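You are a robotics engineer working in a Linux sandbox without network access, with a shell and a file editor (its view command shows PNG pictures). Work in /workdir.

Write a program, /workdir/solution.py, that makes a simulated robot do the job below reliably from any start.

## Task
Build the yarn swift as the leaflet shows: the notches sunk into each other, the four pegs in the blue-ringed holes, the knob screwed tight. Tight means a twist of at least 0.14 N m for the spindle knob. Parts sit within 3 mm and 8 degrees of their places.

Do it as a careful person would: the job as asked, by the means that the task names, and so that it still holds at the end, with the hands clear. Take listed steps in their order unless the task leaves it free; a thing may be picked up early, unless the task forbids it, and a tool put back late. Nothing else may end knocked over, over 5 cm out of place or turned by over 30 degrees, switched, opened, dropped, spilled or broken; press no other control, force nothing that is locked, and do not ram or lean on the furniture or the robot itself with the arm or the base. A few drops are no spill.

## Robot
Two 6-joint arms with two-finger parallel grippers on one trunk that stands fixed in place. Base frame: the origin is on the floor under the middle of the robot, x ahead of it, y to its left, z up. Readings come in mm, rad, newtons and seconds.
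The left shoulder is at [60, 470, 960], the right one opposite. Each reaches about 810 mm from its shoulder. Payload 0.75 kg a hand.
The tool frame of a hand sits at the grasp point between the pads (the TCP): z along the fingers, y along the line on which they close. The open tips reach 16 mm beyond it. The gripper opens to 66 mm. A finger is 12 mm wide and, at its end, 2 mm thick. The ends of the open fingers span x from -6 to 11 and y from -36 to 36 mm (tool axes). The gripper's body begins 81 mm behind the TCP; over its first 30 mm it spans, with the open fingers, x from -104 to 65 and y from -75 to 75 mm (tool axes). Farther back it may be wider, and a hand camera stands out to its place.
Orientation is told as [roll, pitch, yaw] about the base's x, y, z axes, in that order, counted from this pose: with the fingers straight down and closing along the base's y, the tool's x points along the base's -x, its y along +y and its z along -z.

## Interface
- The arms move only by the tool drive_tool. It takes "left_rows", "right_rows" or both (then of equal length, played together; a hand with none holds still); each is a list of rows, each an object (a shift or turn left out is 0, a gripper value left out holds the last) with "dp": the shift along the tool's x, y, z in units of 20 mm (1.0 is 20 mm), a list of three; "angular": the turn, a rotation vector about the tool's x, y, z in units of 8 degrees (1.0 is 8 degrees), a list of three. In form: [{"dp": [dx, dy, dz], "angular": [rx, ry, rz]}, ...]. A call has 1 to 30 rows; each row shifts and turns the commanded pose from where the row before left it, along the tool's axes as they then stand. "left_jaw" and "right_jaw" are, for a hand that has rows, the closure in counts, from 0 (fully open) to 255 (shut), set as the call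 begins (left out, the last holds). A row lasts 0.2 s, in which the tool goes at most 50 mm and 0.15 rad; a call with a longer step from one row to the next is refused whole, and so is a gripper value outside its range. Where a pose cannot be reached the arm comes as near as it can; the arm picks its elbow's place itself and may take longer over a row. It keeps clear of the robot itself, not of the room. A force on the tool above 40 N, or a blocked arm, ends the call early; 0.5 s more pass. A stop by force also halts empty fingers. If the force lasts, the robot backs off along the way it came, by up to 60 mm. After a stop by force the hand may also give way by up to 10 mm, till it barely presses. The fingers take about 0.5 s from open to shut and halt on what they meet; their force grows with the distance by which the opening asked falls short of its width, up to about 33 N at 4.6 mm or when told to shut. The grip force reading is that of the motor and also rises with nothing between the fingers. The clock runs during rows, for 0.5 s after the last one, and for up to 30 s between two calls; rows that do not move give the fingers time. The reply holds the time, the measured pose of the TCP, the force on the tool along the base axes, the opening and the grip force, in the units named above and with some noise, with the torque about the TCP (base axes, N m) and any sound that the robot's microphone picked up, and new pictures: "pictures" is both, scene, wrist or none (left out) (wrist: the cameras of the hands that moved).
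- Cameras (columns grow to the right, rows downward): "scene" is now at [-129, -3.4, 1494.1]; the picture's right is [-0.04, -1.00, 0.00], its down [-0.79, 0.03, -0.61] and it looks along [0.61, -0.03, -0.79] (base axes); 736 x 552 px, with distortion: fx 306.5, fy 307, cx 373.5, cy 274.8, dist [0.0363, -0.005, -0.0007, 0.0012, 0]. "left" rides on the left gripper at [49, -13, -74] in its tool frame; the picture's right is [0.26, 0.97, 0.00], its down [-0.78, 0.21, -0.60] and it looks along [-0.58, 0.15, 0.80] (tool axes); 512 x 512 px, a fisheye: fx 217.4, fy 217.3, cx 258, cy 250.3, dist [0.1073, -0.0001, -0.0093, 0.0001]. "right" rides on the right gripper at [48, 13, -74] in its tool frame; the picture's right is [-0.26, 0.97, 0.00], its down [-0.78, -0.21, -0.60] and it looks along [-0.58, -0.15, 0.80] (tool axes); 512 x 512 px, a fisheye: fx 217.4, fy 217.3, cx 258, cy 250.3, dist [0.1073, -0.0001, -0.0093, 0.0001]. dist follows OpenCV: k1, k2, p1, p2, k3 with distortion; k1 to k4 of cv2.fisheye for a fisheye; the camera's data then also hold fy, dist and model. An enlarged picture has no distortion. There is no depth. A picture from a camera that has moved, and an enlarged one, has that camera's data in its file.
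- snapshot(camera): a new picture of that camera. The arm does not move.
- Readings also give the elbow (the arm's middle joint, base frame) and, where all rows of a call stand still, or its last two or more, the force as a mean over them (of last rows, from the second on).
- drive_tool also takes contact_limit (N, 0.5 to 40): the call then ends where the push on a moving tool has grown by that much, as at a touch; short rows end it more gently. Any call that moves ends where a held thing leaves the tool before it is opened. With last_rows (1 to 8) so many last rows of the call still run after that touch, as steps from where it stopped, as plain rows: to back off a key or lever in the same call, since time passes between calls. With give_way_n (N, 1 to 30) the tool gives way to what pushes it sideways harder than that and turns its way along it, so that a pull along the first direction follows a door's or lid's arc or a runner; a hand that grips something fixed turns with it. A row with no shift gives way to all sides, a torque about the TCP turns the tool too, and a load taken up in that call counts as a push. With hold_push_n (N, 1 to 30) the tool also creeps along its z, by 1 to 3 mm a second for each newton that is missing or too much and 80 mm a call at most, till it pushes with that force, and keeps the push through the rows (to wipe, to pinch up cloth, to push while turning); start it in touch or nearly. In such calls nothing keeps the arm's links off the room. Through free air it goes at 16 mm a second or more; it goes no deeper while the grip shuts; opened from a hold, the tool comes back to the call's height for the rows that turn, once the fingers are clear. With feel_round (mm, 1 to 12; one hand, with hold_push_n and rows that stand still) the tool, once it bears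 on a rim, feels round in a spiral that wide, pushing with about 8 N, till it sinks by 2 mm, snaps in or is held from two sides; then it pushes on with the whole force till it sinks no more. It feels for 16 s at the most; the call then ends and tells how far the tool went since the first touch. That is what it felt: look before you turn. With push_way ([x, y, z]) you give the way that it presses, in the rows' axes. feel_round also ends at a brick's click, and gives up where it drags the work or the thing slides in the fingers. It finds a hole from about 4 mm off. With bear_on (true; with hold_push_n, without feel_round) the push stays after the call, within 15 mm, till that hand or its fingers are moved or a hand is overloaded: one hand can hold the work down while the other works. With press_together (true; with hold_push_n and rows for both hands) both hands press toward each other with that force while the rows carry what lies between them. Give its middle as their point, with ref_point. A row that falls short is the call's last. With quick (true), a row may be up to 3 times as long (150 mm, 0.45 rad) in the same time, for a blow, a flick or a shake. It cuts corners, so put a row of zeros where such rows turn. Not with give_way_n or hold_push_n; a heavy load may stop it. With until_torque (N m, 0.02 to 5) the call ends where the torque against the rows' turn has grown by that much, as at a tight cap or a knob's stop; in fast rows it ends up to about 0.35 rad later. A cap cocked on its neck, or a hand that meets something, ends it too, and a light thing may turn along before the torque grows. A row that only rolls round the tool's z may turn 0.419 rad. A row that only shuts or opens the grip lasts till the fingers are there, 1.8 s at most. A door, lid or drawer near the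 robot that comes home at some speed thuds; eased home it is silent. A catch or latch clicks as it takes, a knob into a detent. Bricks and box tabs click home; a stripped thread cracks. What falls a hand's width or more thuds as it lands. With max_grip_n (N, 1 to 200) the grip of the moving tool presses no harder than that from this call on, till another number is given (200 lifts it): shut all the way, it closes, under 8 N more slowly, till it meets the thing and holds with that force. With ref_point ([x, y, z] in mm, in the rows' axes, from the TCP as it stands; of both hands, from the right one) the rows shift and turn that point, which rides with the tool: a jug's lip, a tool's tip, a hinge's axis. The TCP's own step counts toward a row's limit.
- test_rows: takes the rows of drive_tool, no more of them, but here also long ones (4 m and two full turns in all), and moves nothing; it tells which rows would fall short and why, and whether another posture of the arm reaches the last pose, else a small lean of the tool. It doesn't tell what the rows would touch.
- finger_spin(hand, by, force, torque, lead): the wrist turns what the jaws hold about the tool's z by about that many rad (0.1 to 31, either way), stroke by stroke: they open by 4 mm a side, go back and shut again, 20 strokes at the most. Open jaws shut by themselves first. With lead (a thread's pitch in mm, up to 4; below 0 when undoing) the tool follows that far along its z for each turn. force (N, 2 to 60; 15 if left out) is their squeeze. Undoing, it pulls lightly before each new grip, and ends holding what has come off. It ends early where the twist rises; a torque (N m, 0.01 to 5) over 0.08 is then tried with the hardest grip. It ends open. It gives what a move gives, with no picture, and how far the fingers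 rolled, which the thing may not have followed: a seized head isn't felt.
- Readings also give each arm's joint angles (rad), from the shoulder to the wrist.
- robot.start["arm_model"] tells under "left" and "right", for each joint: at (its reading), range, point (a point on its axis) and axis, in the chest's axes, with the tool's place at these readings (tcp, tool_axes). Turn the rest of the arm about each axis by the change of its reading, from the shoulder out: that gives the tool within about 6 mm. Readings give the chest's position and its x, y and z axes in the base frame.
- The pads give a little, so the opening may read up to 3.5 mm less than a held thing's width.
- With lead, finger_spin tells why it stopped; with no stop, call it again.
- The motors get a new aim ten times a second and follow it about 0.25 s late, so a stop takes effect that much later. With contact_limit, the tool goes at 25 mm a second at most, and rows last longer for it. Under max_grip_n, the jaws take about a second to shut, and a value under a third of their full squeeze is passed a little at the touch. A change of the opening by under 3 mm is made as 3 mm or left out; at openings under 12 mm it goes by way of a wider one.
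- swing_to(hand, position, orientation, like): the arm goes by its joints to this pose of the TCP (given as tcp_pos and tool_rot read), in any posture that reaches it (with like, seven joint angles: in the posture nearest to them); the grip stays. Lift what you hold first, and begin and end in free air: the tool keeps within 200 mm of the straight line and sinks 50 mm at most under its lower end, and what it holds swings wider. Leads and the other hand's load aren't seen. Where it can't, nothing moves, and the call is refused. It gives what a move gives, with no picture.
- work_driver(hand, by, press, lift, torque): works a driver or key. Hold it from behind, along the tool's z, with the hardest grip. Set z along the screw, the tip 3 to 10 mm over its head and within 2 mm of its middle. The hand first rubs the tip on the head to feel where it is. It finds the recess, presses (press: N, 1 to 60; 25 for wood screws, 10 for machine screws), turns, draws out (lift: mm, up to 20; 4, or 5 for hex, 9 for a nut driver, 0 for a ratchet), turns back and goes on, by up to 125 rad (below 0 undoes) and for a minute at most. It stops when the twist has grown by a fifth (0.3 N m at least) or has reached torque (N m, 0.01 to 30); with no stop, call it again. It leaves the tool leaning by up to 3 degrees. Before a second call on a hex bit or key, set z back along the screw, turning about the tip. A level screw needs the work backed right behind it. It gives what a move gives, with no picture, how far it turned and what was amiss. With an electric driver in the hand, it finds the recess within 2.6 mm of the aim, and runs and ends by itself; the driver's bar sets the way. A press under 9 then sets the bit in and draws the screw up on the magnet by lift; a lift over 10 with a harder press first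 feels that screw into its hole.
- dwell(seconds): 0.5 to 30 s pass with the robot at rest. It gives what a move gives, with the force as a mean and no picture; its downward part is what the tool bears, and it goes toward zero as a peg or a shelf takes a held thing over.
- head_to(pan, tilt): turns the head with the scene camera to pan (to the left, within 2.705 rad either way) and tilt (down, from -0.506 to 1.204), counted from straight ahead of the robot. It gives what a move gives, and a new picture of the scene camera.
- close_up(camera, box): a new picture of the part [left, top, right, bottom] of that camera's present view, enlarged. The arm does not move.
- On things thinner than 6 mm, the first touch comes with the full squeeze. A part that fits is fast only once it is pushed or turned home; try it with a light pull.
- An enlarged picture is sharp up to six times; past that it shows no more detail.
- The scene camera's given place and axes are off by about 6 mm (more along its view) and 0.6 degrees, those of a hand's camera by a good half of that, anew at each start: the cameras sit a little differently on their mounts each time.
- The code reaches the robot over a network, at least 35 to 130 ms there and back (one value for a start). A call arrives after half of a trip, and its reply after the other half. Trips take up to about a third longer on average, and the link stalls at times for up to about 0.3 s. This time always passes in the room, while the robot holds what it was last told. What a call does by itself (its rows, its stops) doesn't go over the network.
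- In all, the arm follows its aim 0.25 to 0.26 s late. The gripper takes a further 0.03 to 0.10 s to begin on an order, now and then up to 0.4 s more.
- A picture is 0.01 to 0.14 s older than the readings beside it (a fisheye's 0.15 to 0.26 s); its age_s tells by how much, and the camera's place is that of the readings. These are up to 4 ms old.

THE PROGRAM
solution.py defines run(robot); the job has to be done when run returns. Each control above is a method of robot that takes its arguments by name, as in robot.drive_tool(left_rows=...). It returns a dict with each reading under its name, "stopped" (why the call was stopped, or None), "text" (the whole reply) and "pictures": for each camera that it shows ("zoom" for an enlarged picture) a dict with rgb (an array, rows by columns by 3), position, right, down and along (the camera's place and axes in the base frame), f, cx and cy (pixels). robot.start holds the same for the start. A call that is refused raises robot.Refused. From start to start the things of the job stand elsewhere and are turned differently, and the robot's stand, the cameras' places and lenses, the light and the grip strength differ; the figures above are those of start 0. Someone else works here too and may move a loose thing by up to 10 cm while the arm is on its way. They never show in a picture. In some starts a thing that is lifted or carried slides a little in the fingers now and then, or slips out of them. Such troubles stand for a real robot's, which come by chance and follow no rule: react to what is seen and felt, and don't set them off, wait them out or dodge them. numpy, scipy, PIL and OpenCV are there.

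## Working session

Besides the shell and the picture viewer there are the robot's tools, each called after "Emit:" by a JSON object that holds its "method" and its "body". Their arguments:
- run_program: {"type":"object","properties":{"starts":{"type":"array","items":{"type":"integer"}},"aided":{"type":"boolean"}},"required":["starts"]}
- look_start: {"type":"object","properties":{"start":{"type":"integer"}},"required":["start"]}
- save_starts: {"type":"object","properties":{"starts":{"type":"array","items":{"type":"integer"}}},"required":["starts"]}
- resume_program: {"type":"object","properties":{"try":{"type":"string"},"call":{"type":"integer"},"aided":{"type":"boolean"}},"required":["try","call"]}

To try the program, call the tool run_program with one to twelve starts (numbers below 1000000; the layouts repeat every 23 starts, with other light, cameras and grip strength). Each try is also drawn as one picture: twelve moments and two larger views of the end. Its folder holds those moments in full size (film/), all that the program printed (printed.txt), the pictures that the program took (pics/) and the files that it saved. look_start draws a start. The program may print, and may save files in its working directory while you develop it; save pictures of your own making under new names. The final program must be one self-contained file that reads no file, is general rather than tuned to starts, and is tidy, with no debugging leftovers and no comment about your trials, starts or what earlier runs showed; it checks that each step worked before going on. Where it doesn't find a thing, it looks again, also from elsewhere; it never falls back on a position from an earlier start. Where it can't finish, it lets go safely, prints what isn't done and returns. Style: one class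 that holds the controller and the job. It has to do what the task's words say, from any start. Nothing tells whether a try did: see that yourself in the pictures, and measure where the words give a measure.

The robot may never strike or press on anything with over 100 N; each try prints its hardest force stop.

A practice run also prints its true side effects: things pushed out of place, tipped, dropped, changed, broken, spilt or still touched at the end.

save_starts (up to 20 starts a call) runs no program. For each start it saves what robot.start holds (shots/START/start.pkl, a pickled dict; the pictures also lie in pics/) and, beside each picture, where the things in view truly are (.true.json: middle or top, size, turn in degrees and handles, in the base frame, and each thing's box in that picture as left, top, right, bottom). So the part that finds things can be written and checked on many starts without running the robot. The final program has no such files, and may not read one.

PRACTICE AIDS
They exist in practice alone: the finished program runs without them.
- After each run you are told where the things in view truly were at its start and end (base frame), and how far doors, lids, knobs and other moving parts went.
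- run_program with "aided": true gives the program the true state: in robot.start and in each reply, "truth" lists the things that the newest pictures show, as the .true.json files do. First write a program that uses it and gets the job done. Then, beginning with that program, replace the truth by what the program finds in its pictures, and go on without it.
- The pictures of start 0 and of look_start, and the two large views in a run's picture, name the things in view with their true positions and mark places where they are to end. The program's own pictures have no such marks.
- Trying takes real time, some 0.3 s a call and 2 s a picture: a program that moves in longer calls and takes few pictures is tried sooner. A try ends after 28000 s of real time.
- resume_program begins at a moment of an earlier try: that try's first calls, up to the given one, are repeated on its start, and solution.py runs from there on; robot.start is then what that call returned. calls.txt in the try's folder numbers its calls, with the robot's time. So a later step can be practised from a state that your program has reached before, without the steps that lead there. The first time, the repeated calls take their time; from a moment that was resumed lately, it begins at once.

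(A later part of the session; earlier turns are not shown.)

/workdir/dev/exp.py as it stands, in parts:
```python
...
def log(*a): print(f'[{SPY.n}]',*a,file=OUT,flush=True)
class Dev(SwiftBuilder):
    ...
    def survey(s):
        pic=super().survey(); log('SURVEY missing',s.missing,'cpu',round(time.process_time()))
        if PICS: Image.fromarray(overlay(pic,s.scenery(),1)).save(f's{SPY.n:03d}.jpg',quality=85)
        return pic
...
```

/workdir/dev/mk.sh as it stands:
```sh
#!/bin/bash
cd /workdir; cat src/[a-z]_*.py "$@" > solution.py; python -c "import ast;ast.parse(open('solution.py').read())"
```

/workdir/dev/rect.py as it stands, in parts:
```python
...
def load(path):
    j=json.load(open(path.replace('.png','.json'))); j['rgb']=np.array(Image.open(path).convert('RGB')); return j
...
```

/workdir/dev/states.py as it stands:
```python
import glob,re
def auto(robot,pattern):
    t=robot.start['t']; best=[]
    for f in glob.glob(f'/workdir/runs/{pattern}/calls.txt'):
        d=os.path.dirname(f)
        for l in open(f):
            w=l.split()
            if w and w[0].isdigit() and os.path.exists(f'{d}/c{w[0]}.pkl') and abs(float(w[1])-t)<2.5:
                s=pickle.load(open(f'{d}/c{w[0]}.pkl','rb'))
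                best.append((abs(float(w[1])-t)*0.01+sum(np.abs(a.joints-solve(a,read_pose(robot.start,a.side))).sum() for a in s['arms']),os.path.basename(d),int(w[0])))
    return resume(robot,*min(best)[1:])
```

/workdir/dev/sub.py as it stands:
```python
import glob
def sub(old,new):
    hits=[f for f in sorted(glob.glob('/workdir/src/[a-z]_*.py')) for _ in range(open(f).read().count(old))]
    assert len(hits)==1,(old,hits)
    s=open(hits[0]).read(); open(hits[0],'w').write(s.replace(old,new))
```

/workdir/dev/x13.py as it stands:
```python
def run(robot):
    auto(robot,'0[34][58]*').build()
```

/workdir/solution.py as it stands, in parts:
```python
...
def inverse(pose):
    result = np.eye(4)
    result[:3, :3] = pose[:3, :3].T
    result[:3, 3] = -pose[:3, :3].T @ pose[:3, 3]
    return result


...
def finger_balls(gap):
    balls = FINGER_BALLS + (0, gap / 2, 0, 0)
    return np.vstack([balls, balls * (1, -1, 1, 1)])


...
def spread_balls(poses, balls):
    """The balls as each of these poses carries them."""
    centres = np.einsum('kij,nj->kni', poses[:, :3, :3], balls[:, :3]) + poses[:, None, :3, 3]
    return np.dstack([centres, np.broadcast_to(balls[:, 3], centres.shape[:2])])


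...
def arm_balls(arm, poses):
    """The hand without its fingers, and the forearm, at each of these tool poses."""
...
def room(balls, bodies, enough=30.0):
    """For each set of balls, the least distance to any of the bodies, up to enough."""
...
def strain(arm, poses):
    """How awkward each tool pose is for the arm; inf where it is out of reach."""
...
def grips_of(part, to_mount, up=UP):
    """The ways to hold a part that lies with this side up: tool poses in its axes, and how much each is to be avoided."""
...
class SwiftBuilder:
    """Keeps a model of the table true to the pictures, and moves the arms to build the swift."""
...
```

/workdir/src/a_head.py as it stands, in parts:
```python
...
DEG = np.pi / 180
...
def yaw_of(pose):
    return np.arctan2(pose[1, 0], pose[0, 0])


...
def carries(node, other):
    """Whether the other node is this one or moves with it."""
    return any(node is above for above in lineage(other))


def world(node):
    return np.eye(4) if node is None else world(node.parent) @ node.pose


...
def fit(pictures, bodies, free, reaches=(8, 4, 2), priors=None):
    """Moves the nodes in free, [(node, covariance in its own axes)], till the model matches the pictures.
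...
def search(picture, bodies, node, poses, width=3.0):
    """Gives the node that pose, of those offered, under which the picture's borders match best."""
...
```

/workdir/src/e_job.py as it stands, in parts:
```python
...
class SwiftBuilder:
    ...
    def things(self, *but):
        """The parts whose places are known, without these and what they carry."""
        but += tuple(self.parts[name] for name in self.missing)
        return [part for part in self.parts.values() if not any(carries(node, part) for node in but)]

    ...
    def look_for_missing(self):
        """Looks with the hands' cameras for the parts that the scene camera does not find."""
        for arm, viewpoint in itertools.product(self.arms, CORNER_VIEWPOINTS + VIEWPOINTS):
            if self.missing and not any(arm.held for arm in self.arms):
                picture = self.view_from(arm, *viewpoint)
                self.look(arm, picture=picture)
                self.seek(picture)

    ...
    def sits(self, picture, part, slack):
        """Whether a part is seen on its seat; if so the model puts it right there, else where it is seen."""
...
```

```bash
cd /workdir && grep -hE "STEP|SETBACK|RECOVER|TAKE|SPOT|SLIDE|SURVEY|WAY|!" runs/056_start131/out.txt | cut -c1-170 | head -90; echo; grep -hE "STEP|SETBACK|RECOVER|TAKE|SPOT|SLIDE|SURVEY|WAY|!" runs/057_start23/out.txt | cut -c1-170 | head -24
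```

```text
[58] STEP short foot t 144.9
[58] SETBACK Setback('the short foot is not to be seen')
[58] RECOVER
[69] SURVEY missing set() cpu 5
[69] TAKE short foot left cost 0.7 at [-50 6 10] z [0.00 -1.00 -0.00] cpu 5
[90] SPOT short foot 2.7 [512.0 -198.0 740.0 -0.0 -0.0 -105.0] 1.4
[97] STEP short foot t 231.4
[97] TAKE short foot right cost 2.2 at [0 -0 14] z [0.00 0.00 -1.00] cpu 8
[126] STEP spacer t 274.8
[126] TAKE spacer right cost 0.1 at [0 -0 21] z [-0.20 0.05 -0.98] cpu 9
[150] STEP lower arm t 317.8
[150] TAKE lower arm left cost 1.0 at [0 -0 12] z [-0.21 0.00 -0.98] cpu 11
[166] SLIDE lower arm [-1.3 0.0 3.0 -0.7 -0.2 0.2]
[172]   ! drive_tool ['stopped in row 4 (left hand): the held thing left the tool; the commanded pose is now the measured one']
[173] SETBACK Setback('the lower arm has slipped out of the fingers')
[173] RECOVER
[184] SURVEY missing set() cpu 18
[184] STEP lower arm t 381.7
[184] TAKE lower arm left cost 1.1 at [-0 -0 12] z [0.21 0.00 -0.98] cpu 18
[206] STEP upper arm t 421.5
[206] TAKE upper arm left cost 2.2 at [-0 0 14] z [0.00 0.00 -1.00] cpu 20
[215]   ! drive_tool ['stopped in row 5 (left hand): the held thing left the tool; the commanded pose is now the measured one']
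[216] SETBACK Setback('the upper arm has slipped out of the fingers')
[216] RECOVER
[227] SURVEY missing set() cpu 25
[227] STEP upper arm t 452.5
[227] TAKE upper arm left cost 2.2 at [-0 0 14] z [0.00 0.00 -1.00] cpu 25
[243] SLIDE upper arm [-0.2 -0.0 3.6 -0.0 0.0 -0.0]
[257] STEP washer t 502.7
[257] TAKE washer right cost 1.7 at [0 0 12] z [0.11 -0.39 -0.91] cpu 27
[282] STEP knob t 548.1
[282] TAKE knob right cost 0.2 at [1 -0 12] z [0.00 0.00 -1.00] cpu 29
[356]   ! drive_tool ['stopped in row 19 (right hand): the torque grew by the amount asked; the commanded pose is now the measured one']
[359]   ! drive_tool ['stopped in row 10 (right hand): the torque grew by the amount asked; the commanded pose is now the measured one']
[363] STEP peg 1 t 713.6
[363] TAKE peg 1 right cost 0.7 at [-0 0 52] z [-0.20 -0.35 -0.91] cpu 33
[389] STEP peg 2 t 753.7
[389] TAKE peg 2 right cost 0.5 at [-0 0 52] z [-0.20 -0.35 -0.91] cpu 35
[411] STEP peg 3 t 792.2
[411] TAKE peg 3 right cost 0.5 at [0 0 52] z [-0.20 -0.35 -0.91] cpu 37
[436] STEP peg 4 t 837.3
[436] TAKE peg 4 right cost 0.9 at [-0 0 53] z [-0.48 -0.28 -0.83] cpu 40
[462] STEP post t 882.1
[462] TAKE post right cost 0.5 at [0 0 52] z [-0.20 -0.35 -0.91] cpu 42
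[484] TAKE post right cost 0.5 at [-0 0 52] z [-0.11 -0.39 -0.91] cpu 45
[496] STEP final check t 941.2
[502] SURVEY missing set() cpu 49
[502] SETBACK Setback('the peg 3 has left its place')
[502] RECOVER
[508] SURVEY missing set() cpu 51
[508] STEP peg 3 t 958.2
[508] TAKE peg 3 right cost 0.4 at [-0 0 52] z [-0.00 -0.41 -0.91] cpu 51
[511] SETBACK Setback('the peg 3 is not where it was')
[511] RECOVER
[519] SURVEY missing set() cpu 53
[519] STEP peg 3 t 980.8
[519] TAKE peg 3 left cost 0.4 at [-0 -0 52] z [0.39 0.11 -0.91] cpu 54
[544] STEP final check t 1026.2
[550] SURVEY missing set() cpu 57

[158] STEP lower arm t 358.9
[158] SETBACK Setback('the lower arm is not to be seen')
[158] RECOVER
[169] SURVEY missing set() cpu 6
[169] TAKE lower arm left cost 1.0 at [50 -0 6] z [0.21 0.00 0.98] cpu 6
[191] SPOT lower arm 1.9 [446.0 -308.0 740.0 -0.0 -0.0 -135.0] 1.5
[193] SLIDE lower arm [2.2 -0.1 -3.1 0.5 -0.2 0.2]
[198] STEP lower arm t 448.4
[198] TAKE lower arm right cost 0.7 at [0 0 12] z [0.21 -0.00 -0.98] cpu 9
[223] STEP upper arm t 485.9
[223] TAKE upper arm left cost 2.3 at [-0 -0 15] z [-0.21 0.00 -0.98] cpu 11
[257] STEP washer t 546.1
[257] TAKE washer left cost 1.7 at [-0 0 12] z [0.39 -0.11 -0.91] cpu 13
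[279] STEP knob t 583.4
[279] TAKE knob right cost 1.1 at [-1 -1 12] z [0.00 0.00 -1.00] cpu 15
[355]   ! drive_tool ['stopped in row 15 (right hand): the torque grew by the amount asked; the commanded pose is now the measured one']
[358]   ! drive_tool ['stopped in row 9 (right hand): the torque grew by the amount asked; the commanded pose is now the measured one']
[362] STEP peg 1 t 764.6
[362] TAKE peg 1 right cost 1.3 at [-0 0 53] z [-0.14 -0.54 -0.83] cpu 19
[382] STEP peg 2 t 798.7
[382] TAKE peg 2 right cost 0.6 at [-0 -0 52] z [-0.20 -0.35 -0.91] cpu 22
[405] STEP peg 3 t 840.1
[405] TAKE peg 3 right cost 0.5 at [0 0 52] z [-0.20 -0.35 -0.91] cpu 25
[429] STEP peg 4 t 882.1
```

```bash
cd /workdir && awk -F'[][]' '$2>=411 && $2<=436 || $2>=480 && $2<=519' runs/056_start131/out.txt | cut -c1-190 | grep -v "  gap"
```

```text
[411] look right hand [-0.2 0.0 -0.4 -0.0 0.0 0.0] | long foot 1.00 [-0.1 0.8 -0.0 0.0 -0.0 0.2] | lower arm 0.82 [-0.0 0.1 -0.0 0.1 -0.0 0.7] 
[411]   locate peg 2 lower arm [0.50 52.00] [0.2 -0.1 -21.2 0.4 -0.1 -0.0] at [280 57 772]
[411] STEP peg 3 t 792.2
[411] TAKE peg 3 right cost 0.5 at [0 0 52] z [-0.20 -0.35 -0.91] cpu 37
[413] travel [0.9 -0.7 1.2 0.3 -0.0 -0.4] F [-1 -0 1] gap 38.4
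[414] look right hand [0.1 -0.0 0.3 -0.0 0.0 -0.0] | block 1.00 [0.2 0.0 0.0 -0.0 0.0 -0.1] | lower arm 0.00 [0.0 0.0 0.0 0.0 0.0 0.0] 
[415]   move [0.0 -0.2 0.8 -0.0 0.2 -0.2] F [1 0 2] gap 38.4
[416] look right hand [0.1 0.0 0.1 -0.0 -0.0 0.0] | block 1.00 [-0.0 -0.0 0.0 0.0 -0.0 0.1] | lower arm 0.00 [0.0 0.0 0.0 0.0 0.0 0.0] 
[417]   move [1.2 0.2 -0.5 -0.0 -0.2 0.1] F [1 0 1] gap 38.4
[419]   move [-1.4 0.5 -1.9 0.3 0.2 -0.0] F [1 -1 -2] gap 12.6
[420]   locate peg 3 right [0.62 125.00] [-3.3 -5.2 -6.9 -6.0 3.9 -0.0] at [600 -394 769]
[420] look right hand [-0.1 0.0 -0.1 0.0 -0.0 -0.0] | peg 3 0.82 [-0.0 0.4 -0.0 1.5 -0.8 -0.0] | lower arm 0.00 [0.0 0.0 0.0 0.0 0.0 0.0] 
[422] travel [2.8 -0.3 -0.5 -0.0 -0.3 0.0] F [0 0 1] gap 12.6 h [0.4 3.1 35.5]
[423]   locate peg 3 right [0.65 94.00] [-1.5 -2.1 0.1 -3.1 2.1 -0.0] at [286 -97 828]
[423] look right hand [0.1 0.0 0.2 0.0 0.0 -0.0] | long foot 1.00 [0.1 -0.1 0.0 -0.0 -0.0 -0.3] | peg 3 0.83 [0.2 -0.5 0.0 -0.7 0.1 0.0] | lower arm 0.85 [0.3 0.2 0.0 -0.0 0.0 0.3] 
[424]   move [1.2 0.7 0.8 -0.0 -0.2 -0.0] F [1 0 2] gap 12.6 h [-0.6 1.5 20.8]
[425]   locate peg 3 right [0.56 89.00] [-1.3 -1.6 -2.7 -1.8 1.3 -0.0] at [286 -97 811]
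[425] look right hand [0.1 -0.0 0.0 0.0 -0.0 0.0] | peg 3 0.87 [0.1 0.1 0.0 0.0 -0.0 -0.0] | lower arm 0.79 [0.1 0.1 0.1 -0.0 -0.0 -0.2] 
[426]   move [0.4 -0.9 -0.6 -0.1 0.0 0.0] F [2 2 -0] gap 12.6 h [1.0 0.3 19.4]
[427]   move [0.8 -0.2 -1.0 0.1 -0.1 -0.1] F [1 1 -0] gap 12.6 h [0.1 0.9 19.0]
[428]   move [0.7 -0.1 -1.0 0.1 -0.1 -0.1] F [2 1 -0] gap 12.6 h [-0.0 0.8 19.0]
[429]   move [-0.5 0.8 -0.3 0.0 0.0 0.1] F [-0 -0 1] gap 12.6 h [-0.9 -0.5 12.7]
[430]   move [-1.5 0.3 -0.1 0.0 0.2 0.4] F [2 1 1] gap 12.6 h [-0.3 -1.7 6.6]
[431]   move [-0.9 -0.2 0.9 0.1 -0.1 0.1] F [0 -0 2] gap 12.6 h [0.0 -0.8 -1.5]
[432]   move [-0.7 0.5 1.9 -0.1 0.3 0.1] F [-4 -4 4] gap 12.6 h [-0.5 -1.0 -4.6]
[432] LOWERED 12 calls
[432] TWIST
[433]   move [-2.2 0.9 1.6 0.2 -0.0 1.1] F [2 3 -1] gap 12.6
[433] RELEASE peg 3 [0.8 0.0 -1.4 0.6 1.7 47.3]
[435]   move [-1.6 -1.4 -0.6 -0.2 0.4 -0.1] F [1 1 -2] gap 25.5
[436] look right hand [0.1 0.0 0.2 0.0 -0.0 -0.0] | long foot 0.97 [0.1 0.5 0.0 -0.0 -0.0 -0.3] | lower arm 0.88 [0.1 0.0 -0.0 -0.0 -0.0 -0.5] 
[436]   locate peg 3 upper arm [0.68 80.00] [0.2 -0.3 -0.2 -0.2 0.5 -0.0] at [283 -96 792]
[436] STEP peg 4 t 837.3
[436] TAKE peg 4 right cost 0.9 at [-0 0 53] z [-0.48 -0.28 -0.83] cpu 40
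[481]   move [0.8 -0.3 0.5 -0.1 -0.2 -0.0] F [-1 0 -2] gap 25.5
[482] look right hand [0.0 0.0 0.1 -0.0 -0.0 0.0] | long foot 0.98 [-0.4 0.2 0.0 0.0 -0.0 0.0] | lower arm 1.00 [0.1 -0.1 0.0 0.1 -0.0 -0.1] 
[482]   locate post long foot [1.00 62.00] [0.1 0.2 -0.0 0.4 -0.3 -0.0] at [359 -200 744]
[483]   move [-0.9 -0.7 -0.2 -0.0 0.1 0.1] F [2 1 -3] gap 25.5
[484] look right hand [-0.0 -0.0 -0.1 -0.0 0.0 0.0] | long foot 0.97 [0.1 0.1 -0.0 0.0 0.0 0.3] | lower arm 0.99 [-0.0 0.0 0.0 0.1 -0.0 -0.2] 
[484] TAKE post right cost 0.5 at [-0 0 52] z [-0.11 -0.39 -0.91] cpu 45
[485] travel [0.4 -1.5 -0.3 0.1 0.2 -0.2] F [-4 -2 0] gap 38.4
[486] look right hand [0.0 -0.0 0.1 -0.0 -0.0 0.0] | long foot 0.95 [0.6 0.1 0.0 0.0 0.0 -0.0] | lower arm 0.92 [0.0 0.0 0.0 0.0 0.0 -0.0] 
[487]   move [0.1 1.3 0.2 0.0 -0.3 -0.1] F [-1 -0 2] gap 38.4
[488]   move [0.4 1.0 -0.4 -0.1 -0.3 -0.1] F [-1 -2 0] gap 38.4
[489] look right hand [-0.0 0.0 -0.0 -0.0 -0.0 0.0] | long foot 0.97 [-0.3 0.5 -0.0 0.0 0.0 -0.1] | lower arm 0.95 [0.0 -0.1 0.0 -0.0 -0.1 0.0] 
[490]   move [-0.6 0.2 -1.0 0.0 0.1 0.0] F [1 0 0] gap 38.4
[492]   move [0.4 -0.5 0.9 -0.1 0.3 -0.1] F [-4 -4 3] gap 12.3
[494]   move [0.7 0.2 -0.2 -0.2 0.2 -0.1] F [0 -0 -2] gap 25.5
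[495]   move [-0.7 -0.9 0.0 0.0 0.0 0.1] F [2 1 -1] gap 25.5
[496] look right hand [-0.0 0.0 -0.1 -0.0 -0.1 0.0] | long foot 0.98 [-0.1 -0.6 -0.0 0.0 0.0 0.3] | lower arm 0.65 [0.0 0.1 0.0 0.0 0.1 -0.1] 
[496] STEP final check t 941.2
[498] travel [-2.5 1.9 1.1 -0.0 0.2 -0.1] F [2 -2 2] gap 25.5
[502]   locate lower arm long foot [0.86 605.00] [-0.9 0.4 -0.0 -0.2 0.2 0.2] at [361 -18 791]
[502]   locate peg 2 lower arm [1.00 26.00] [0.4 -0.1 2.2 -1.6 0.4 0.0] at [281 59 795]
[502]   locate peg 2 None [0.55 55.00] [-0.0 0.6 6.0 -1.5 0.0 -0.0] at [717 -736 747]
[502]   locate peg 3 upper arm [0.92 24.00] [0.1 -0.4 6.6 1.6 0.7 -0.0] at [282 -97 800]
[502]   locate peg 3 None [0.55 55.00] [-0.0 0.6 6.0 -1.5 0.0 -0.0] at [717 -736 747]
[502] SURVEY missing set() cpu 49
[502]   locate post long foot [1.00 34.00] [0.1 0.0 -1.7 -0.1 0.0 -0.0] at [359 -200 742]
[502]   locate peg 1 lower arm [0.98 48.00] [0.6 -0.1 -0.1 -0.1 -0.9 -0.0] at [438 -95 792]
[502]   locate peg 2 lower arm [1.00 26.00] [0.1 -0.4 -0.5 -0.2 -0.2 0.0] at [281 59 795]
[502]   locate peg 3 upper arm [0.08 38.00] [-0.0 -0.1 20.5 0.1 0.1 -0.0] at [281 -97 820]
[502] SETBACK Setback('the peg 3 has left its place')
[502] RECOVER
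[508]   locate lower arm long foot [0.92 596.00] [-0.0 -0.0 0.0 0.0 -0.0 -0.0] at [360 -18 791]
[508] SURVEY missing set() cpu 51
[508] STEP peg 3 t 958.2
[508] TAKE peg 3 right cost 0.4 at [-0 0 52] z [-0.00 -0.41 -0.91] cpu 51
[510] travel [1.1 -0.8 0.3 -0.0 0.2 -0.0] F [-3 -4 -0] gap 38.4
[511] look right hand [-0.1 0.0 -0.1 0.0 -0.0 -0.0] | long foot 1.00 [-0.5 1.7 0.0 0.0 -0.0 -0.3] | lower arm 0.78 [0.1 0.0 -0.0 -0.0 -0.0 -0.1] 
[511]   locate peg 3 upper arm [0.22 45.00] [0.0 0.2 8.4 -0.5 -0.1 0.0] at [283 -97 808]
[511] SETBACK Setback('the peg 3 is not where it was')
[511] RECOVER
[515] travel [-0.9 -0.2 0.9 -0.3 -0.2 -0.0] F [3 -1 0] gap 38.4
[519]   locate lower arm long foot [0.88 612.00] [-0.7 -1.2 -0.4 0.3 -0.1 0.2] at [360 -19 790]
[519]   locate peg 3 upper arm [1.00 39.00] [-0.3 0.5 -14.5 -1.6 0.9 -0.0] at [283 -97 794]
[519]   locate peg 3 upper arm [0.94 33.00] [0.3 -0.1 2.8 -0.8 1.5 0.0] at [282 -97 796]
[519]   locate peg 3 None [0.53 53.00] [-0.0 0.9 5.6 -2.0 0.0 -0.0] at [718 -736 747]
[519] SURVEY missing set() cpu 53
[519] STEP peg 3 t 980.8
[519] TAKE peg 3 left cost 0.4 at [-0 -0 52] z [0.39 0.11 -0.91] cpu 54
```

```bash
cd /workdir && cat > /tmp/e.py <<'E'
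import sys; sys.path.insert(0,'/workdir/dev')
from sub import sub
sub('''        picture = self.survey()
        for part in filter(is_stick, self.parts.values()):
            if part.name in self.missing or not carries(self.foot, part) or not self.sits(picture, part, 6):
''','''        self.survey()
        self.look_for_missing()
        for part in filter(is_stick, self.parts.values()):
            if part.name in self.missing or not carries(self.foot, part):
''')
sub('''        search(picture, bodies, part, poses)
        tally = fit([picture], bodies, [(part, doubt)], (6, 3, 2))[0]
        count, found = sum(tally[body.name] for body in self.things() if carries(part, body))
        return found / max(count, 15), count
''','''        starts, fits = [part.pose] if carries(self.foot, part.parent) else [], []
        search(picture, bodies, part, poses)
        for part.pose in starts + [part.pose]:
            tally = fit([picture], bodies, [(part, doubt)], (6, 3, 2))[0]
            count, found = sum(tally[body.name] for body in self.things() if carries(part, body))
            fits.append((found / max(count, 15), count, part.pose))
        share, count, part.pose = max(fits, key=lambda option: option[0])
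        return share, count
''')
E
python /tmp/e.py && cat >> dev/exp.py <<'E'
_eye_turn=eye_turn
def eye_turn(picture,post):
    r=_eye_turn(picture,post); log('EYE',round(r/DEG,1),'model yaw',round(yaw_of(world(post))/DEG,1))
    pickle.dump((dict(picture,camera=SimpleNamespace(pose=world(picture['camera']),parent=None)),world(post)),open(f'eye{SPY.n}.pkl','wb')); return r
E
dev/mk.sh dev/exp.py dev/states.py dev/x13.py; ls runs/048_start134/*.pkl | tr '\n' ' '; grep -hE "STEP|SETBACK|RECOVER" runs/048_start134/out.txt | cut -c1-150 | tail -22
```

```text
runs/048_start134/c0.pkl runs/048_start134/c111.pkl runs/048_start134/c137.pkl runs/048_start134/c166.pkl runs/048_start134/c190.pkl runs/048_start134/c274.pkl runs/048_start134/c29.pkl runs/048_start134/c331.pkl runs/048_start134/c360.pkl runs/048_start134/c384.pkl runs/048_start134/c414.pkl runs/048_start134/c443.pkl runs/048_start134/c449.pkl runs/048_start134/c458.pkl runs/048_start134/c464.pkl runs/048_start134/c468.pkl runs/048_start134/c472.pkl runs/048_start134/c476.pkl runs/048_start134/c480.pkl runs/048_start134/c51.pkl runs/048_start134/c83.pkl [384] STEP peg 4 t 793.3
[414] STEP post t 849.0
[443] STEP final check t 900.0
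[449] SETBACK Setback('the peg 1 has left its place')
[449] RECOVER
[458] STEP peg 1 t 934.5
[458] SETBACK Setback('no hand can take the peg 1 to its place')
[458] RECOVER
[464] STEP peg 1 t 949.7
[464] SETBACK Setback('no hand can take the peg 1 to its place')
[464] RECOVER
[468] STEP peg 1 t 951.9
[468] SETBACK Setback('no hand can take the peg 1 to its place')
[468] RECOVER
[472] STEP peg 1 t 954.1
[472] SETBACK Setback('no hand can take the peg 1 to its place')
[472] RECOVER
[476] STEP peg 1 t 956.4
[476] SETBACK Setback('no hand can take the peg 1 to its place')
[476] RECOVER
[480] STEP peg 1 t 958.6
[480] SETBACK Setback('no hand can take the peg 1 to its place')
```

Emit:
{"method": "resume_program", "body": {"try": "048_start134", "call": 449}}

```text
start 134: the program ran to its end; ended at 965 s after 48 calls; force stops 0; side effects: none; picture: runs/058_start134/film.png
truly, at the start (base frame, mm): long swift foot middle [493.0, -112.0, 785.0], turned 84.0 degrees; short swift foot middle [432.0, 152.0, 750.0], turned 19.0 degrees; tall spacer middle [411.0, -176.0, 755.0], turned -119.0 degrees; lower swift arm middle [450.0, 383.0, 749.0], turned -30.0 degrees; upper swift arm middle [454.0, 252.0, 749.0], turned 0.0 degrees; nylon washer middle [295.0, -172.0, 745.0], turned -87.0 degrees; skein peg middle [615.0, -328.0, 802.0], turned -128.0 degrees; skein peg middle [589.0, -362.0, 802.0], turned -128.0 degrees; skein peg middle [563.0, -396.0, 802.0], turned -128.0 degrees; skein peg middle [536.0, -430.0, 802.0], turned -128.0 degrees; yarn guide post middle [510.0, -464.0, 810.0], turned -128.0 degrees; spindle knob middle [281.0, -445.0, 751.0], turned 116.0 degrees; peg block middle [563.0, -396.0, 752.0], turned -128.0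 degrees
truly, at the end (base frame, mm): long swift foot middle [419.0, -46.0, 785.0], turned -32.0 degrees; short swift foot middle [385.0, -25.0, 750.0], turned -121.0 degrees; lower swift arm middle [385.0, -24.0, 799.0], turned -166.0 degrees; upper swift arm middle [385.0, -24.0, 799.0], turned -75.0 degrees; nylon washer middle [385.0, -25.0, 813.0], turned -112.0 degrees; skein peg middle [356.0, 83.0, 847.0], turned -164.0 degrees; skein peg middle [491.0, -16.0, 747.0], turned -72.0 degrees; skein peg middle [278.0, -51.0, 847.0], turned -88.0 degrees; skein peg middle [413.0, -131.0, 847.0], turned -75.0 degrees; yarn guide post middle [539.0, -121.0, 806.0], turned 148.0 degrees; spindle knob middle [385.0, -25.0, 830.0], turned -89.0 degrees
peg 1: the peg 1 is not to be seen
peg 1: no hand can take the peg 1 to its place
peg 1: no hand can take the peg 1 to its place
peg 1: no hand can take the peg 1 to its place
peg 1: no hand can take the peg 1 to its place
peg 1: no hand can take the peg 1 to its place
peg 1: no hand can take the peg 1 to its place
peg 1: no hand can take the peg 1 to its place
Not done: peg 1, final check
```

```bash
cd /workdir && ls runs/058_start134/ runs/058_start134/film | tr '\n' ' '; cat dev/t18.py; grep -n "peg 1" runs/058_start134/out.txt | head -8 | cut -c1-200
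```

```text
runs/058_start134/: c449.pkl c458.pkl c467.pkl c473.pkl c479.pkl c485.pkl c491.pkl c497.pkl calls.txt film film.png o458.jpg out.txt pics printed.txt s455.jpg s467.jpg s473.jpg s479.jpg s485.jpg s491.jpg s497.jpg solution.py  runs/058_start134/film: 00_0s.png 01_69s.png 02_110s.png 03_167s.png 04_233s.png 05_326s.png 06_405s.png 07_571s.png 08_785s.png 09_944s.png 10_957s.png 11_965s.png import sys; sys.path.insert(0,'/workdir')
import solution
from solution import *
b=SwiftBuilder.__new__(SwiftBuilder); b.__dict__.update(pickle.load(open('/workdir/runs/045_start101/c29.pkl','rb')))
L=b.arms[0]; print(L.lowest,L.highest,L.shoulder,L.lengths, b.stand.pose[:3,3], world(b.parts['spacer'])[:3,3])
for x,y in ((330,60),(330,150),(330,330),(360,500)):
    print(x,y,[ (h,l,round(float(strain(L,tool_pose((x,y,940),h*DEG,l*DEG)[None])[0]),2)) for h in (-180,-160,-140,-120,-100) for l in (0,20)])
w=b.parts['washer']; off=world(b.parts['spacer'])[:3,3]-(365,-207,740); w.pose=flat(*(np.array([189,25,740])+off)); b.missing.clear()
b.site=b.choose_site(); print(six(b.site))
for arm in b.arms:
    g,c=grips_of(w,False); e=c+b.effort(arm,world(w)@g,w,41); k=np.argsort(e)[:5]; print(arm.side,e[k],[(kk//7*15,(-25, 0, 12, 24, 36, 44, 51)[kk%7]) for kk in k])
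print(b.onward_cost(w,w.pose), in_the_way(w,b.site[None]))
p=b.choose_spot(w); print(p.cost)
1:[449] STEP peg 1 t 911.6
2:[449] SETBACK Setback('the peg 1 is not to be seen')
5:[455]   locate peg 1 lower arm [0.22 49.00] [-0.0 -0.2 3.2 0.6 -0.2 -0.0] at [482 4 796]
6:[455]   locate peg 1 lower arm [0.25 48.00] [0.0 -0.2 2.2 0.4 0.4 0.0] at [482 4 795]
7:[455]   locate peg 1 None [0.53 55.00] [-0.0 0.5 2.7 -2.6 0.0 -0.0] at [677 -723 747]
8:[455] SURVEY missing {'peg 1'} cpu 4
11:[458]   locate peg 1 lower arm [0.00 0.00] [0.0 0.0 0.0 0.0 0.0 0.0] at [482 5 793]
12:[458]   locate peg 1 lower arm [0.00 0.00] [0.0 0.0 0.0 0.0 0.0 0.0] at [482 5 793]
```

View /workdir/runs/058_start134/film/11_965s.png

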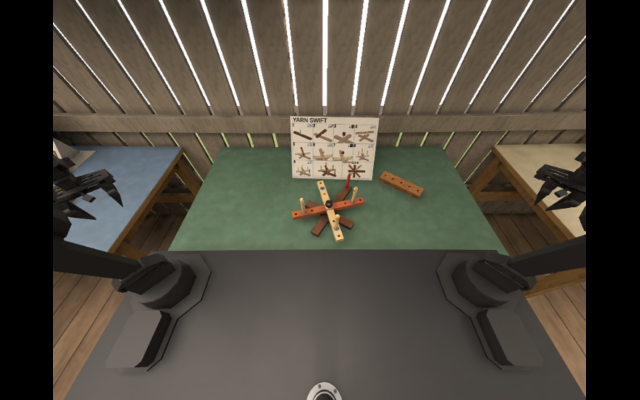

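```bash
cd /workdir && cat > dev/t19.py <<'E'
import sys; sys.path.insert(0,'/workdir')
from solution import *
b=SwiftBuilder.__new__(SwiftBuilder); b.__dict__.update(pickle.load(open('/workdir/runs/058_start134/c467.pkl','rb')))
p=b.parts['peg 1']; print(world(p).round(2), b.missing); print((inverse(b.foot.pose)@world(p)).round(2))
g,c=grips_of(p,False,world(p)[2,:3]); poses=world(p)@g
for arm in b.arms:
    bodies=b.things(p,arm.hand)
    hand=arm_balls(arm,poses)
    print(arm.side); print(' strain',strain(arm,poses)); print(' hand',room(hand,bodies)); print(' fing',room(spread_balls(poses,finger_balls(23)),bodies))
E
python dev/t19.py
```

```text
[[  -0.      1.     -0.08  186.1 ]
 [  -0.     -0.08   -1.   -272.12]
 [  -1.      0.      0.    747.  ]
 [   0.      0.      0.      1.  ]] set()
[[   0.      0.89    0.45  -30.18]
 [   0.      0.45   -0.89 -311.08]
 [  -1.      0.      0.      6.87]
 [   0.      0.      0.      1.  ]]
left
 strain [inf inf inf inf inf inf inf inf inf inf inf inf inf inf inf inf inf inf inf inf inf inf inf inf inf inf inf inf inf inf inf inf]
 hand [30. 30. 30. 30. 30. 30. 30. 30. 30. 30. 30. 30. 30. 30. 30. 30. 30. 30. 30. 30. 30. 30. 30. 30. 30. 30. 30. 30. 30. 30. 30. 30.]
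 fing [30. 30. 30. 30. 30. 30. 30. 30. 30. 30. 30. 30. 30. 30. 30. 30. 30. 30. 30. 30. 30. 30. 30. 30. 30. 30. 30. 30. 30. 30. 30. 30.]
right
 strain [ 0.42  0.5   1.07   inf  4.32  1.44  4.05  6.29  2.59  9.97   inf   inf  4.08  0.17  0.    0.    0.3   0.49  0.91   inf  9.86  1.39  4.19  7.34  1.02  3.02 11.88   inf  9.65  0.53  0.    0.  ]
 hand [30. 30. 30. 30. 30. 30. 30. 30. 30. 30. 30. 30. 30. 30. 30. 30. 30. 30. 30. 30. 30. 30. 30. 30. 30. 30. 30. 30. 30. 30. 30. 30.]
 fing [30. 30. 30. 30. 30. 30. 30. 30. 30. 30. 30. 30. 30. 30. 30. 30. 30. 30. 30. 30. 30. 30. 30. 30. 30. 30. 30. 30. 30. 30. 30. 30.]
```

```bash
cd /workdir; grep -n "^\[458\]" runs/058_start134/out.txt | cut -c1-200; ls runs/058_start134/pics | head -30 | tr '\n' ' '
```

```text
10:[458] look left hand [-0.1 0.2 -0.1 0.0 -0.0 -0.0] | lower arm 0.83 [0.1 -0.0 0.0 -0.1 0.1 0.0] 
11:[458]   locate peg 1 lower arm [0.00 0.00] [0.0 0.0 0.0 0.0 0.0 0.0] at [482 5 793]
12:[458]   locate peg 1 lower arm [0.00 0.00] [0.0 0.0 0.0 0.0 0.0 0.0] at [482 5 793]
13:[458]   locate peg 1 None [0.47 15.00] [-0.0 0.0 10.2 -2.2 0.0 -0.0] at [175 -379 747]
14:[458]   locate peg 1 None [0.72 18.00] [0.0 -3.1 -8.5 -2.7 -0.0 0.0] at [186 -272 747]
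15:[458] STEP peg 1 t 928.0
16:[458] SETBACK Setback('no hand can take the peg 1 to its place')
17:[458] RECOVER
498_zoom.json 498_zoom.png 501_scene.json 501_scene.png 502_zoom.json 502_zoom.png 503_zoom.json 503_zoom.png 504_zoom.json 504_zoom.png 507_left.json 507_left.png 513_scene.json 513_scene.png 514_zoom.json 514_zoom.png 515_zoom.json 515_zoom.png 516_zoom.json 516_zoom.png 519_scene.json 519_scene.png 520_zoom.json 520_zoom.png 521_zoom.json 521_zoom.png 522_zoom.json 522_zoom.png 525_scene.json 525_scene.png 
```

View /workdir/runs/058_start134/o458.jpg

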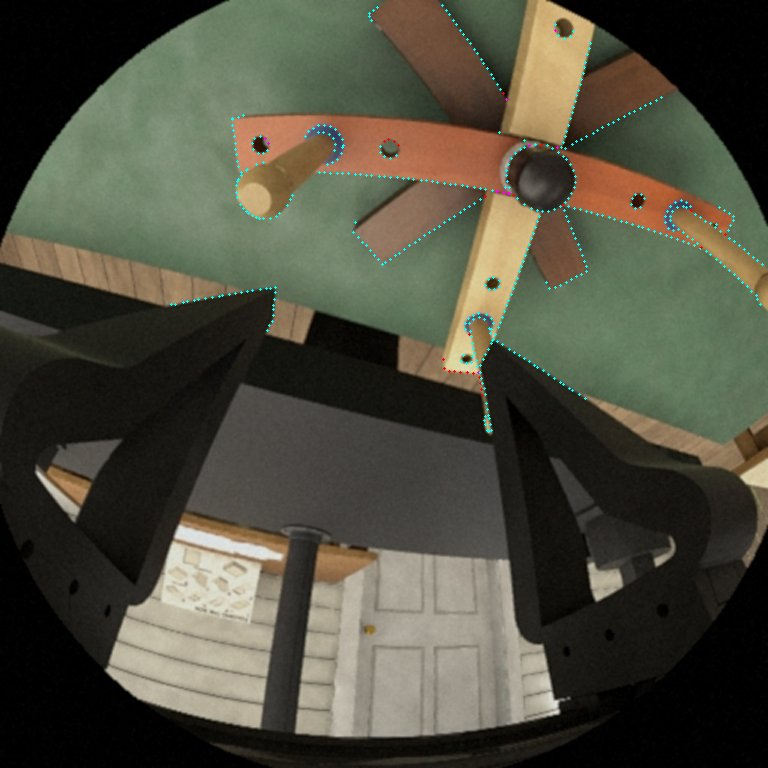

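```bash
cd /workdir && grep -h "locate washer" runs/048_start124/out.txt | head -5 | cut -c1-150; grep -h "^\[[0-9]\] .*locate \(washer\|knob\|spacer\)" runs/048_start13[23]/out.txt | head -12 | cut -c1-150
```

```text
[33]   locate washer None [0.79 19.00] [1.9 1.5 -0.0 -0.0 -0.0 0.0] at [179 23 740]
[209]   locate washer long foot [0.00 0.00] [0.0 0.0 0.0 0.0 0.0 0.0] at [383 -14 808]
[215]   locate washer long foot [0.00 0.00] [0.0 0.0 0.0 0.0 0.0 0.0] at [382 -13 808]
[218]   locate washer long foot [0.00 0.00] [0.0 0.0 0.0 0.0 0.0 0.0] at [382 -13 808]
[221]   locate washer long foot [0.00 0.00] [0.0 0.0 0.0 0.0 0.0 0.0] at [382 -13 808]
[9]   locate spacer None [0.89 36.00] [-6.4 2.1 -0.0 -0.0 -0.0 0.0] at [295 -53 740]
[9]   locate spacer None [0.73 33.00] [0.0 2.1 -7.7 0.0 0.0 0.0] at [278 -53 757]
[9]   locate spacer None [0.57 47.00] [-0.0 6.0 2.8 -0.3 -0.0 -0.0] at [295 -67 757]
[9]   locate spacer None [0.53 38.00] [0.0 -2.5 7.6 -0.3 -0.0 0.0] at [308 -53 757]
[9]   locate spacer None [0.50 38.00] [-0.0 -9.2 -2.9 -0.4 0.0 -0.0] at [292 -37 757]
[9]   locate spacer None [0.55 40.00] [-0.0 -0.8 -7.8 -0.1 0.0 -0.0] at [281 -44 757]
[9]   locate washer None [1.00 30.00] [-3.6 0.9 -0.0 -0.0 0.0 -0.0] at [561 -158 740]
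[9]   locate knob None [0.90 29.00] [-3.6 4.5 -0.0 0.0 0.0 -0.0] at [405 -539 740]
[9]   locate knob None [0.65 31.00] [-0.0 3.9 -7.3 0.0 0.0 -0.0] at [392 -535 755]
[9]   locate knob None [0.53 30.00] [-0.0 6.7 -1.8 -0.2 0.0 -0.0] at [396 -539 755]
[9]   locate knob None [0.56 32.00] [-0.0 8.8 5.0 -0.0 -0.0 -0.0] at [400 -544 755]
[9]   locate knob None [0.75 28.00] [-0.0 4.5 8.4 -0.2 0.0 0.0] at [406 -542 755]
```

```bash
cd /workdir && cat > /tmp/e.py <<'E'
import sys; sys.path.insert(0,'/workdir/dev')
from sub import sub
sub('''            fits.append((found / max(count, 15), count, part.pose))
''','''            fits.append((found / max(count, 40 if is_long and part.parent is None else 15), count, part.pose))
''')
E
python /tmp/e.py && dev/mk.sh dev/exp.py dev/states.py dev/x13.py
```

```text
(no output)
```

Emit:
{"method": "resume_program", "body": {"try": "048_start134", "call": 449}}

```text
start 134: the program ran to its end; ended at 975 s after 50 calls; force stops 0; side effects: none; picture: runs/059_start134/film.png
truly, at the start (base frame, mm): long swift foot middle [493.0, -112.0, 785.0], turned 84.0 degrees; short swift foot middle [432.0, 152.0, 750.0], turned 19.0 degrees; tall spacer middle [411.0, -176.0, 755.0], turned -119.0 degrees; lower swift arm middle [450.0, 383.0, 749.0], turned -30.0 degrees; upper swift arm middle [454.0, 252.0, 749.0], turned 0.0 degrees; nylon washer middle [295.0, -172.0, 745.0], turned -87.0 degrees; skein peg middle [615.0, -328.0, 802.0], turned -128.0 degrees; skein peg middle [589.0, -362.0, 802.0], turned -128.0 degrees; skein peg middle [563.0, -396.0, 802.0], turned -128.0 degrees; skein peg middle [536.0, -430.0, 802.0], turned -128.0 degrees; yarn guide post middle [510.0, -464.0, 810.0],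 turned -128.0 degrees; spindle knob middle [281.0, -445.0, 751.0], turned 116.0 degrees; peg block middle [563.0, -396.0, 752.0], turned -128.0 degrees
truly, at the end (base frame, mm): long swift foot middle [419.0, -46.0, 785.0], turned -32.0 degrees; short swift foot middle [385.0, -25.0, 750.0], turned -121.0 degrees; tall spacer middle [386.0, -25.0, 775.0], turned -150.0 degrees; lower swift arm middle [385.0, -24.0, 799.0], turned -166.0 degrees; upper swift arm middle [385.0, -24.0, 799.0], turned -75.0 degrees; nylon washer middle [385.0, -25.0, 813.0], turned -112.0 degrees; skein peg middle [356.0, 83.0, 847.0], turned -164.0 degrees; skein peg middle [491.0, -16.0, 747.0], turned -72.0 degrees; skein peg middle [278.0, -51.0, 847.0], turned -88.0 degrees; skein peg middle [413.0, -131.0, 847.0], turned -75.0 degrees; yarn guide post middle [539.0, -121.0, 806.0], turned 148.0 degrees; spindle knob middle [385.0, -25.0, 830.0], turned -89.0 degrees
peg 1: the peg 1 is not to be seen
peg 1: no hand can take the peg 1 to its place
peg 1: no hand can take the peg 1 to its place
peg 1: no hand can take the peg 1 to its place
peg 1: no hand can take the peg 1 to its place
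peg 1: no hand can take the peg 1 to its place
peg 1: no hand can take the peg 1 to its place
peg 1: no hand can take the peg 1 to its place
Not done: peg 1, final check
```

```bash
cd /workdir && grep -n "locate peg 1 None" runs/059_start134/out.txt | head -8 | cut -c1-200; ls runs/059_start134/*.pkl; sed -i 's#058_start134/c467#059_start134/c460#' dev/t19.py; python dev/t19.py
```

```text
7:[455]   locate peg 1 None [0.47 64.00] [-0.0 -8.4 -9.6 -3.8 0.0 -0.0] at [448 -727 747]
17:[460]   locate peg 1 None [0.57 31.00] [-0.0 -3.4 7.0 -2.3 -0.0 0.0] at [440 -31 747]
18:[460]   locate peg 1 None [0.85 35.00] [-0.0 0.1 3.7 -1.6 -0.0 -0.0] at [534 -2 747]
runs/059_start134/c449.pkl
runs/059_start134/c460.pkl
runs/059_start134/c469.pkl
runs/059_start134/c475.pkl
runs/059_start134/c481.pkl
runs/059_start134/c487.pkl
runs/059_start134/c493.pkl
runs/059_start134/c499.pkl
[[ -0.     0.29  -0.96 534.05]
 [ -0.    -0.96  -0.29  -1.92]
 [ -1.    -0.     0.   747.  ]
 [  0.     0.     0.     1.  ]] set()
[[  0.     0.75  -0.66 122.7 ]
 [  0.    -0.66  -0.75 102.29]
 [ -1.     0.    -0.     7.13]
 [  0.     0.     0.     1.  ]]
left
 strain [inf inf inf inf inf inf inf inf inf inf inf inf inf inf inf inf inf inf inf inf inf inf inf inf inf inf inf inf inf inf inf inf]
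 hand [-31.48 -29.64 -26.8   -8.95  21.92  25.28  26.81  27.98 -22.55 -22.75 -13.42   4.73  17.32  24.56  24.58  23.46 -19.97 -27.1  -22.68  -6.3   -1.71   4.82 -13.29  -9.09 -22.58 -20.44 -17.41 -20.53  -3.16   9.33   4.97
  -9.65]
 fing [-20.76 -21.29 -17.96 -19.46 -19.41 -19.14 -18.65 -13.95 -21.35 -17.95 -20.32 -19.29 -19.41 -19.07 -17.47 -12.46 -20.84 -19.63 -17.88 -20.23 -19.36 -19.36 -20.32 -19.49 -17.82 -17.88 -20.39 -19.37 -19.36 -20.24 -17.96
 -19.97]
right
 strain [0.54 0.16 0.3   inf  inf  inf  inf  inf 0.52 0.14 0.36  inf  inf  inf  inf  inf 0.73 0.51 0.16 0.02  inf  inf  inf  inf 0.72 0.48 0.14 0.04  inf  inf  inf  inf]
 hand [-31.48 -29.64 -26.8   -8.95  14.86  13.02   2.18  -6.18 -22.55 -22.75 -13.42   4.73  15.12  12.01   0.67  -7.32 -19.97 -27.1  -22.68  -6.3   -1.71   4.82 -13.29 -15.48 -22.58 -20.44 -17.41 -20.53  -3.16   9.33   2.13
 -17.54]
 fing [-20.76 -21.29 -17.96 -19.46 -19.41 -19.14 -18.65 -13.95 -21.35 -17.95 -20.32 -19.29 -19.41 -19.07 -17.47 -12.46 -20.84 -19.63 -17.88 -20.23 -19.36 -19.36 -20.32 -19.49 -17.82 -17.88 -20.39 -19.37 -19.36 -20.24 -17.96
 -19.97]
```

```bash
cd /workdir && dev/mk.sh dev/exp.py && cp -r src dev/src_0050 && du -sh runs && df -h /workdir | tail -1
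```

```text
3.9G	runs
/dev/vda        252G  5.4G   76G   7% /
```

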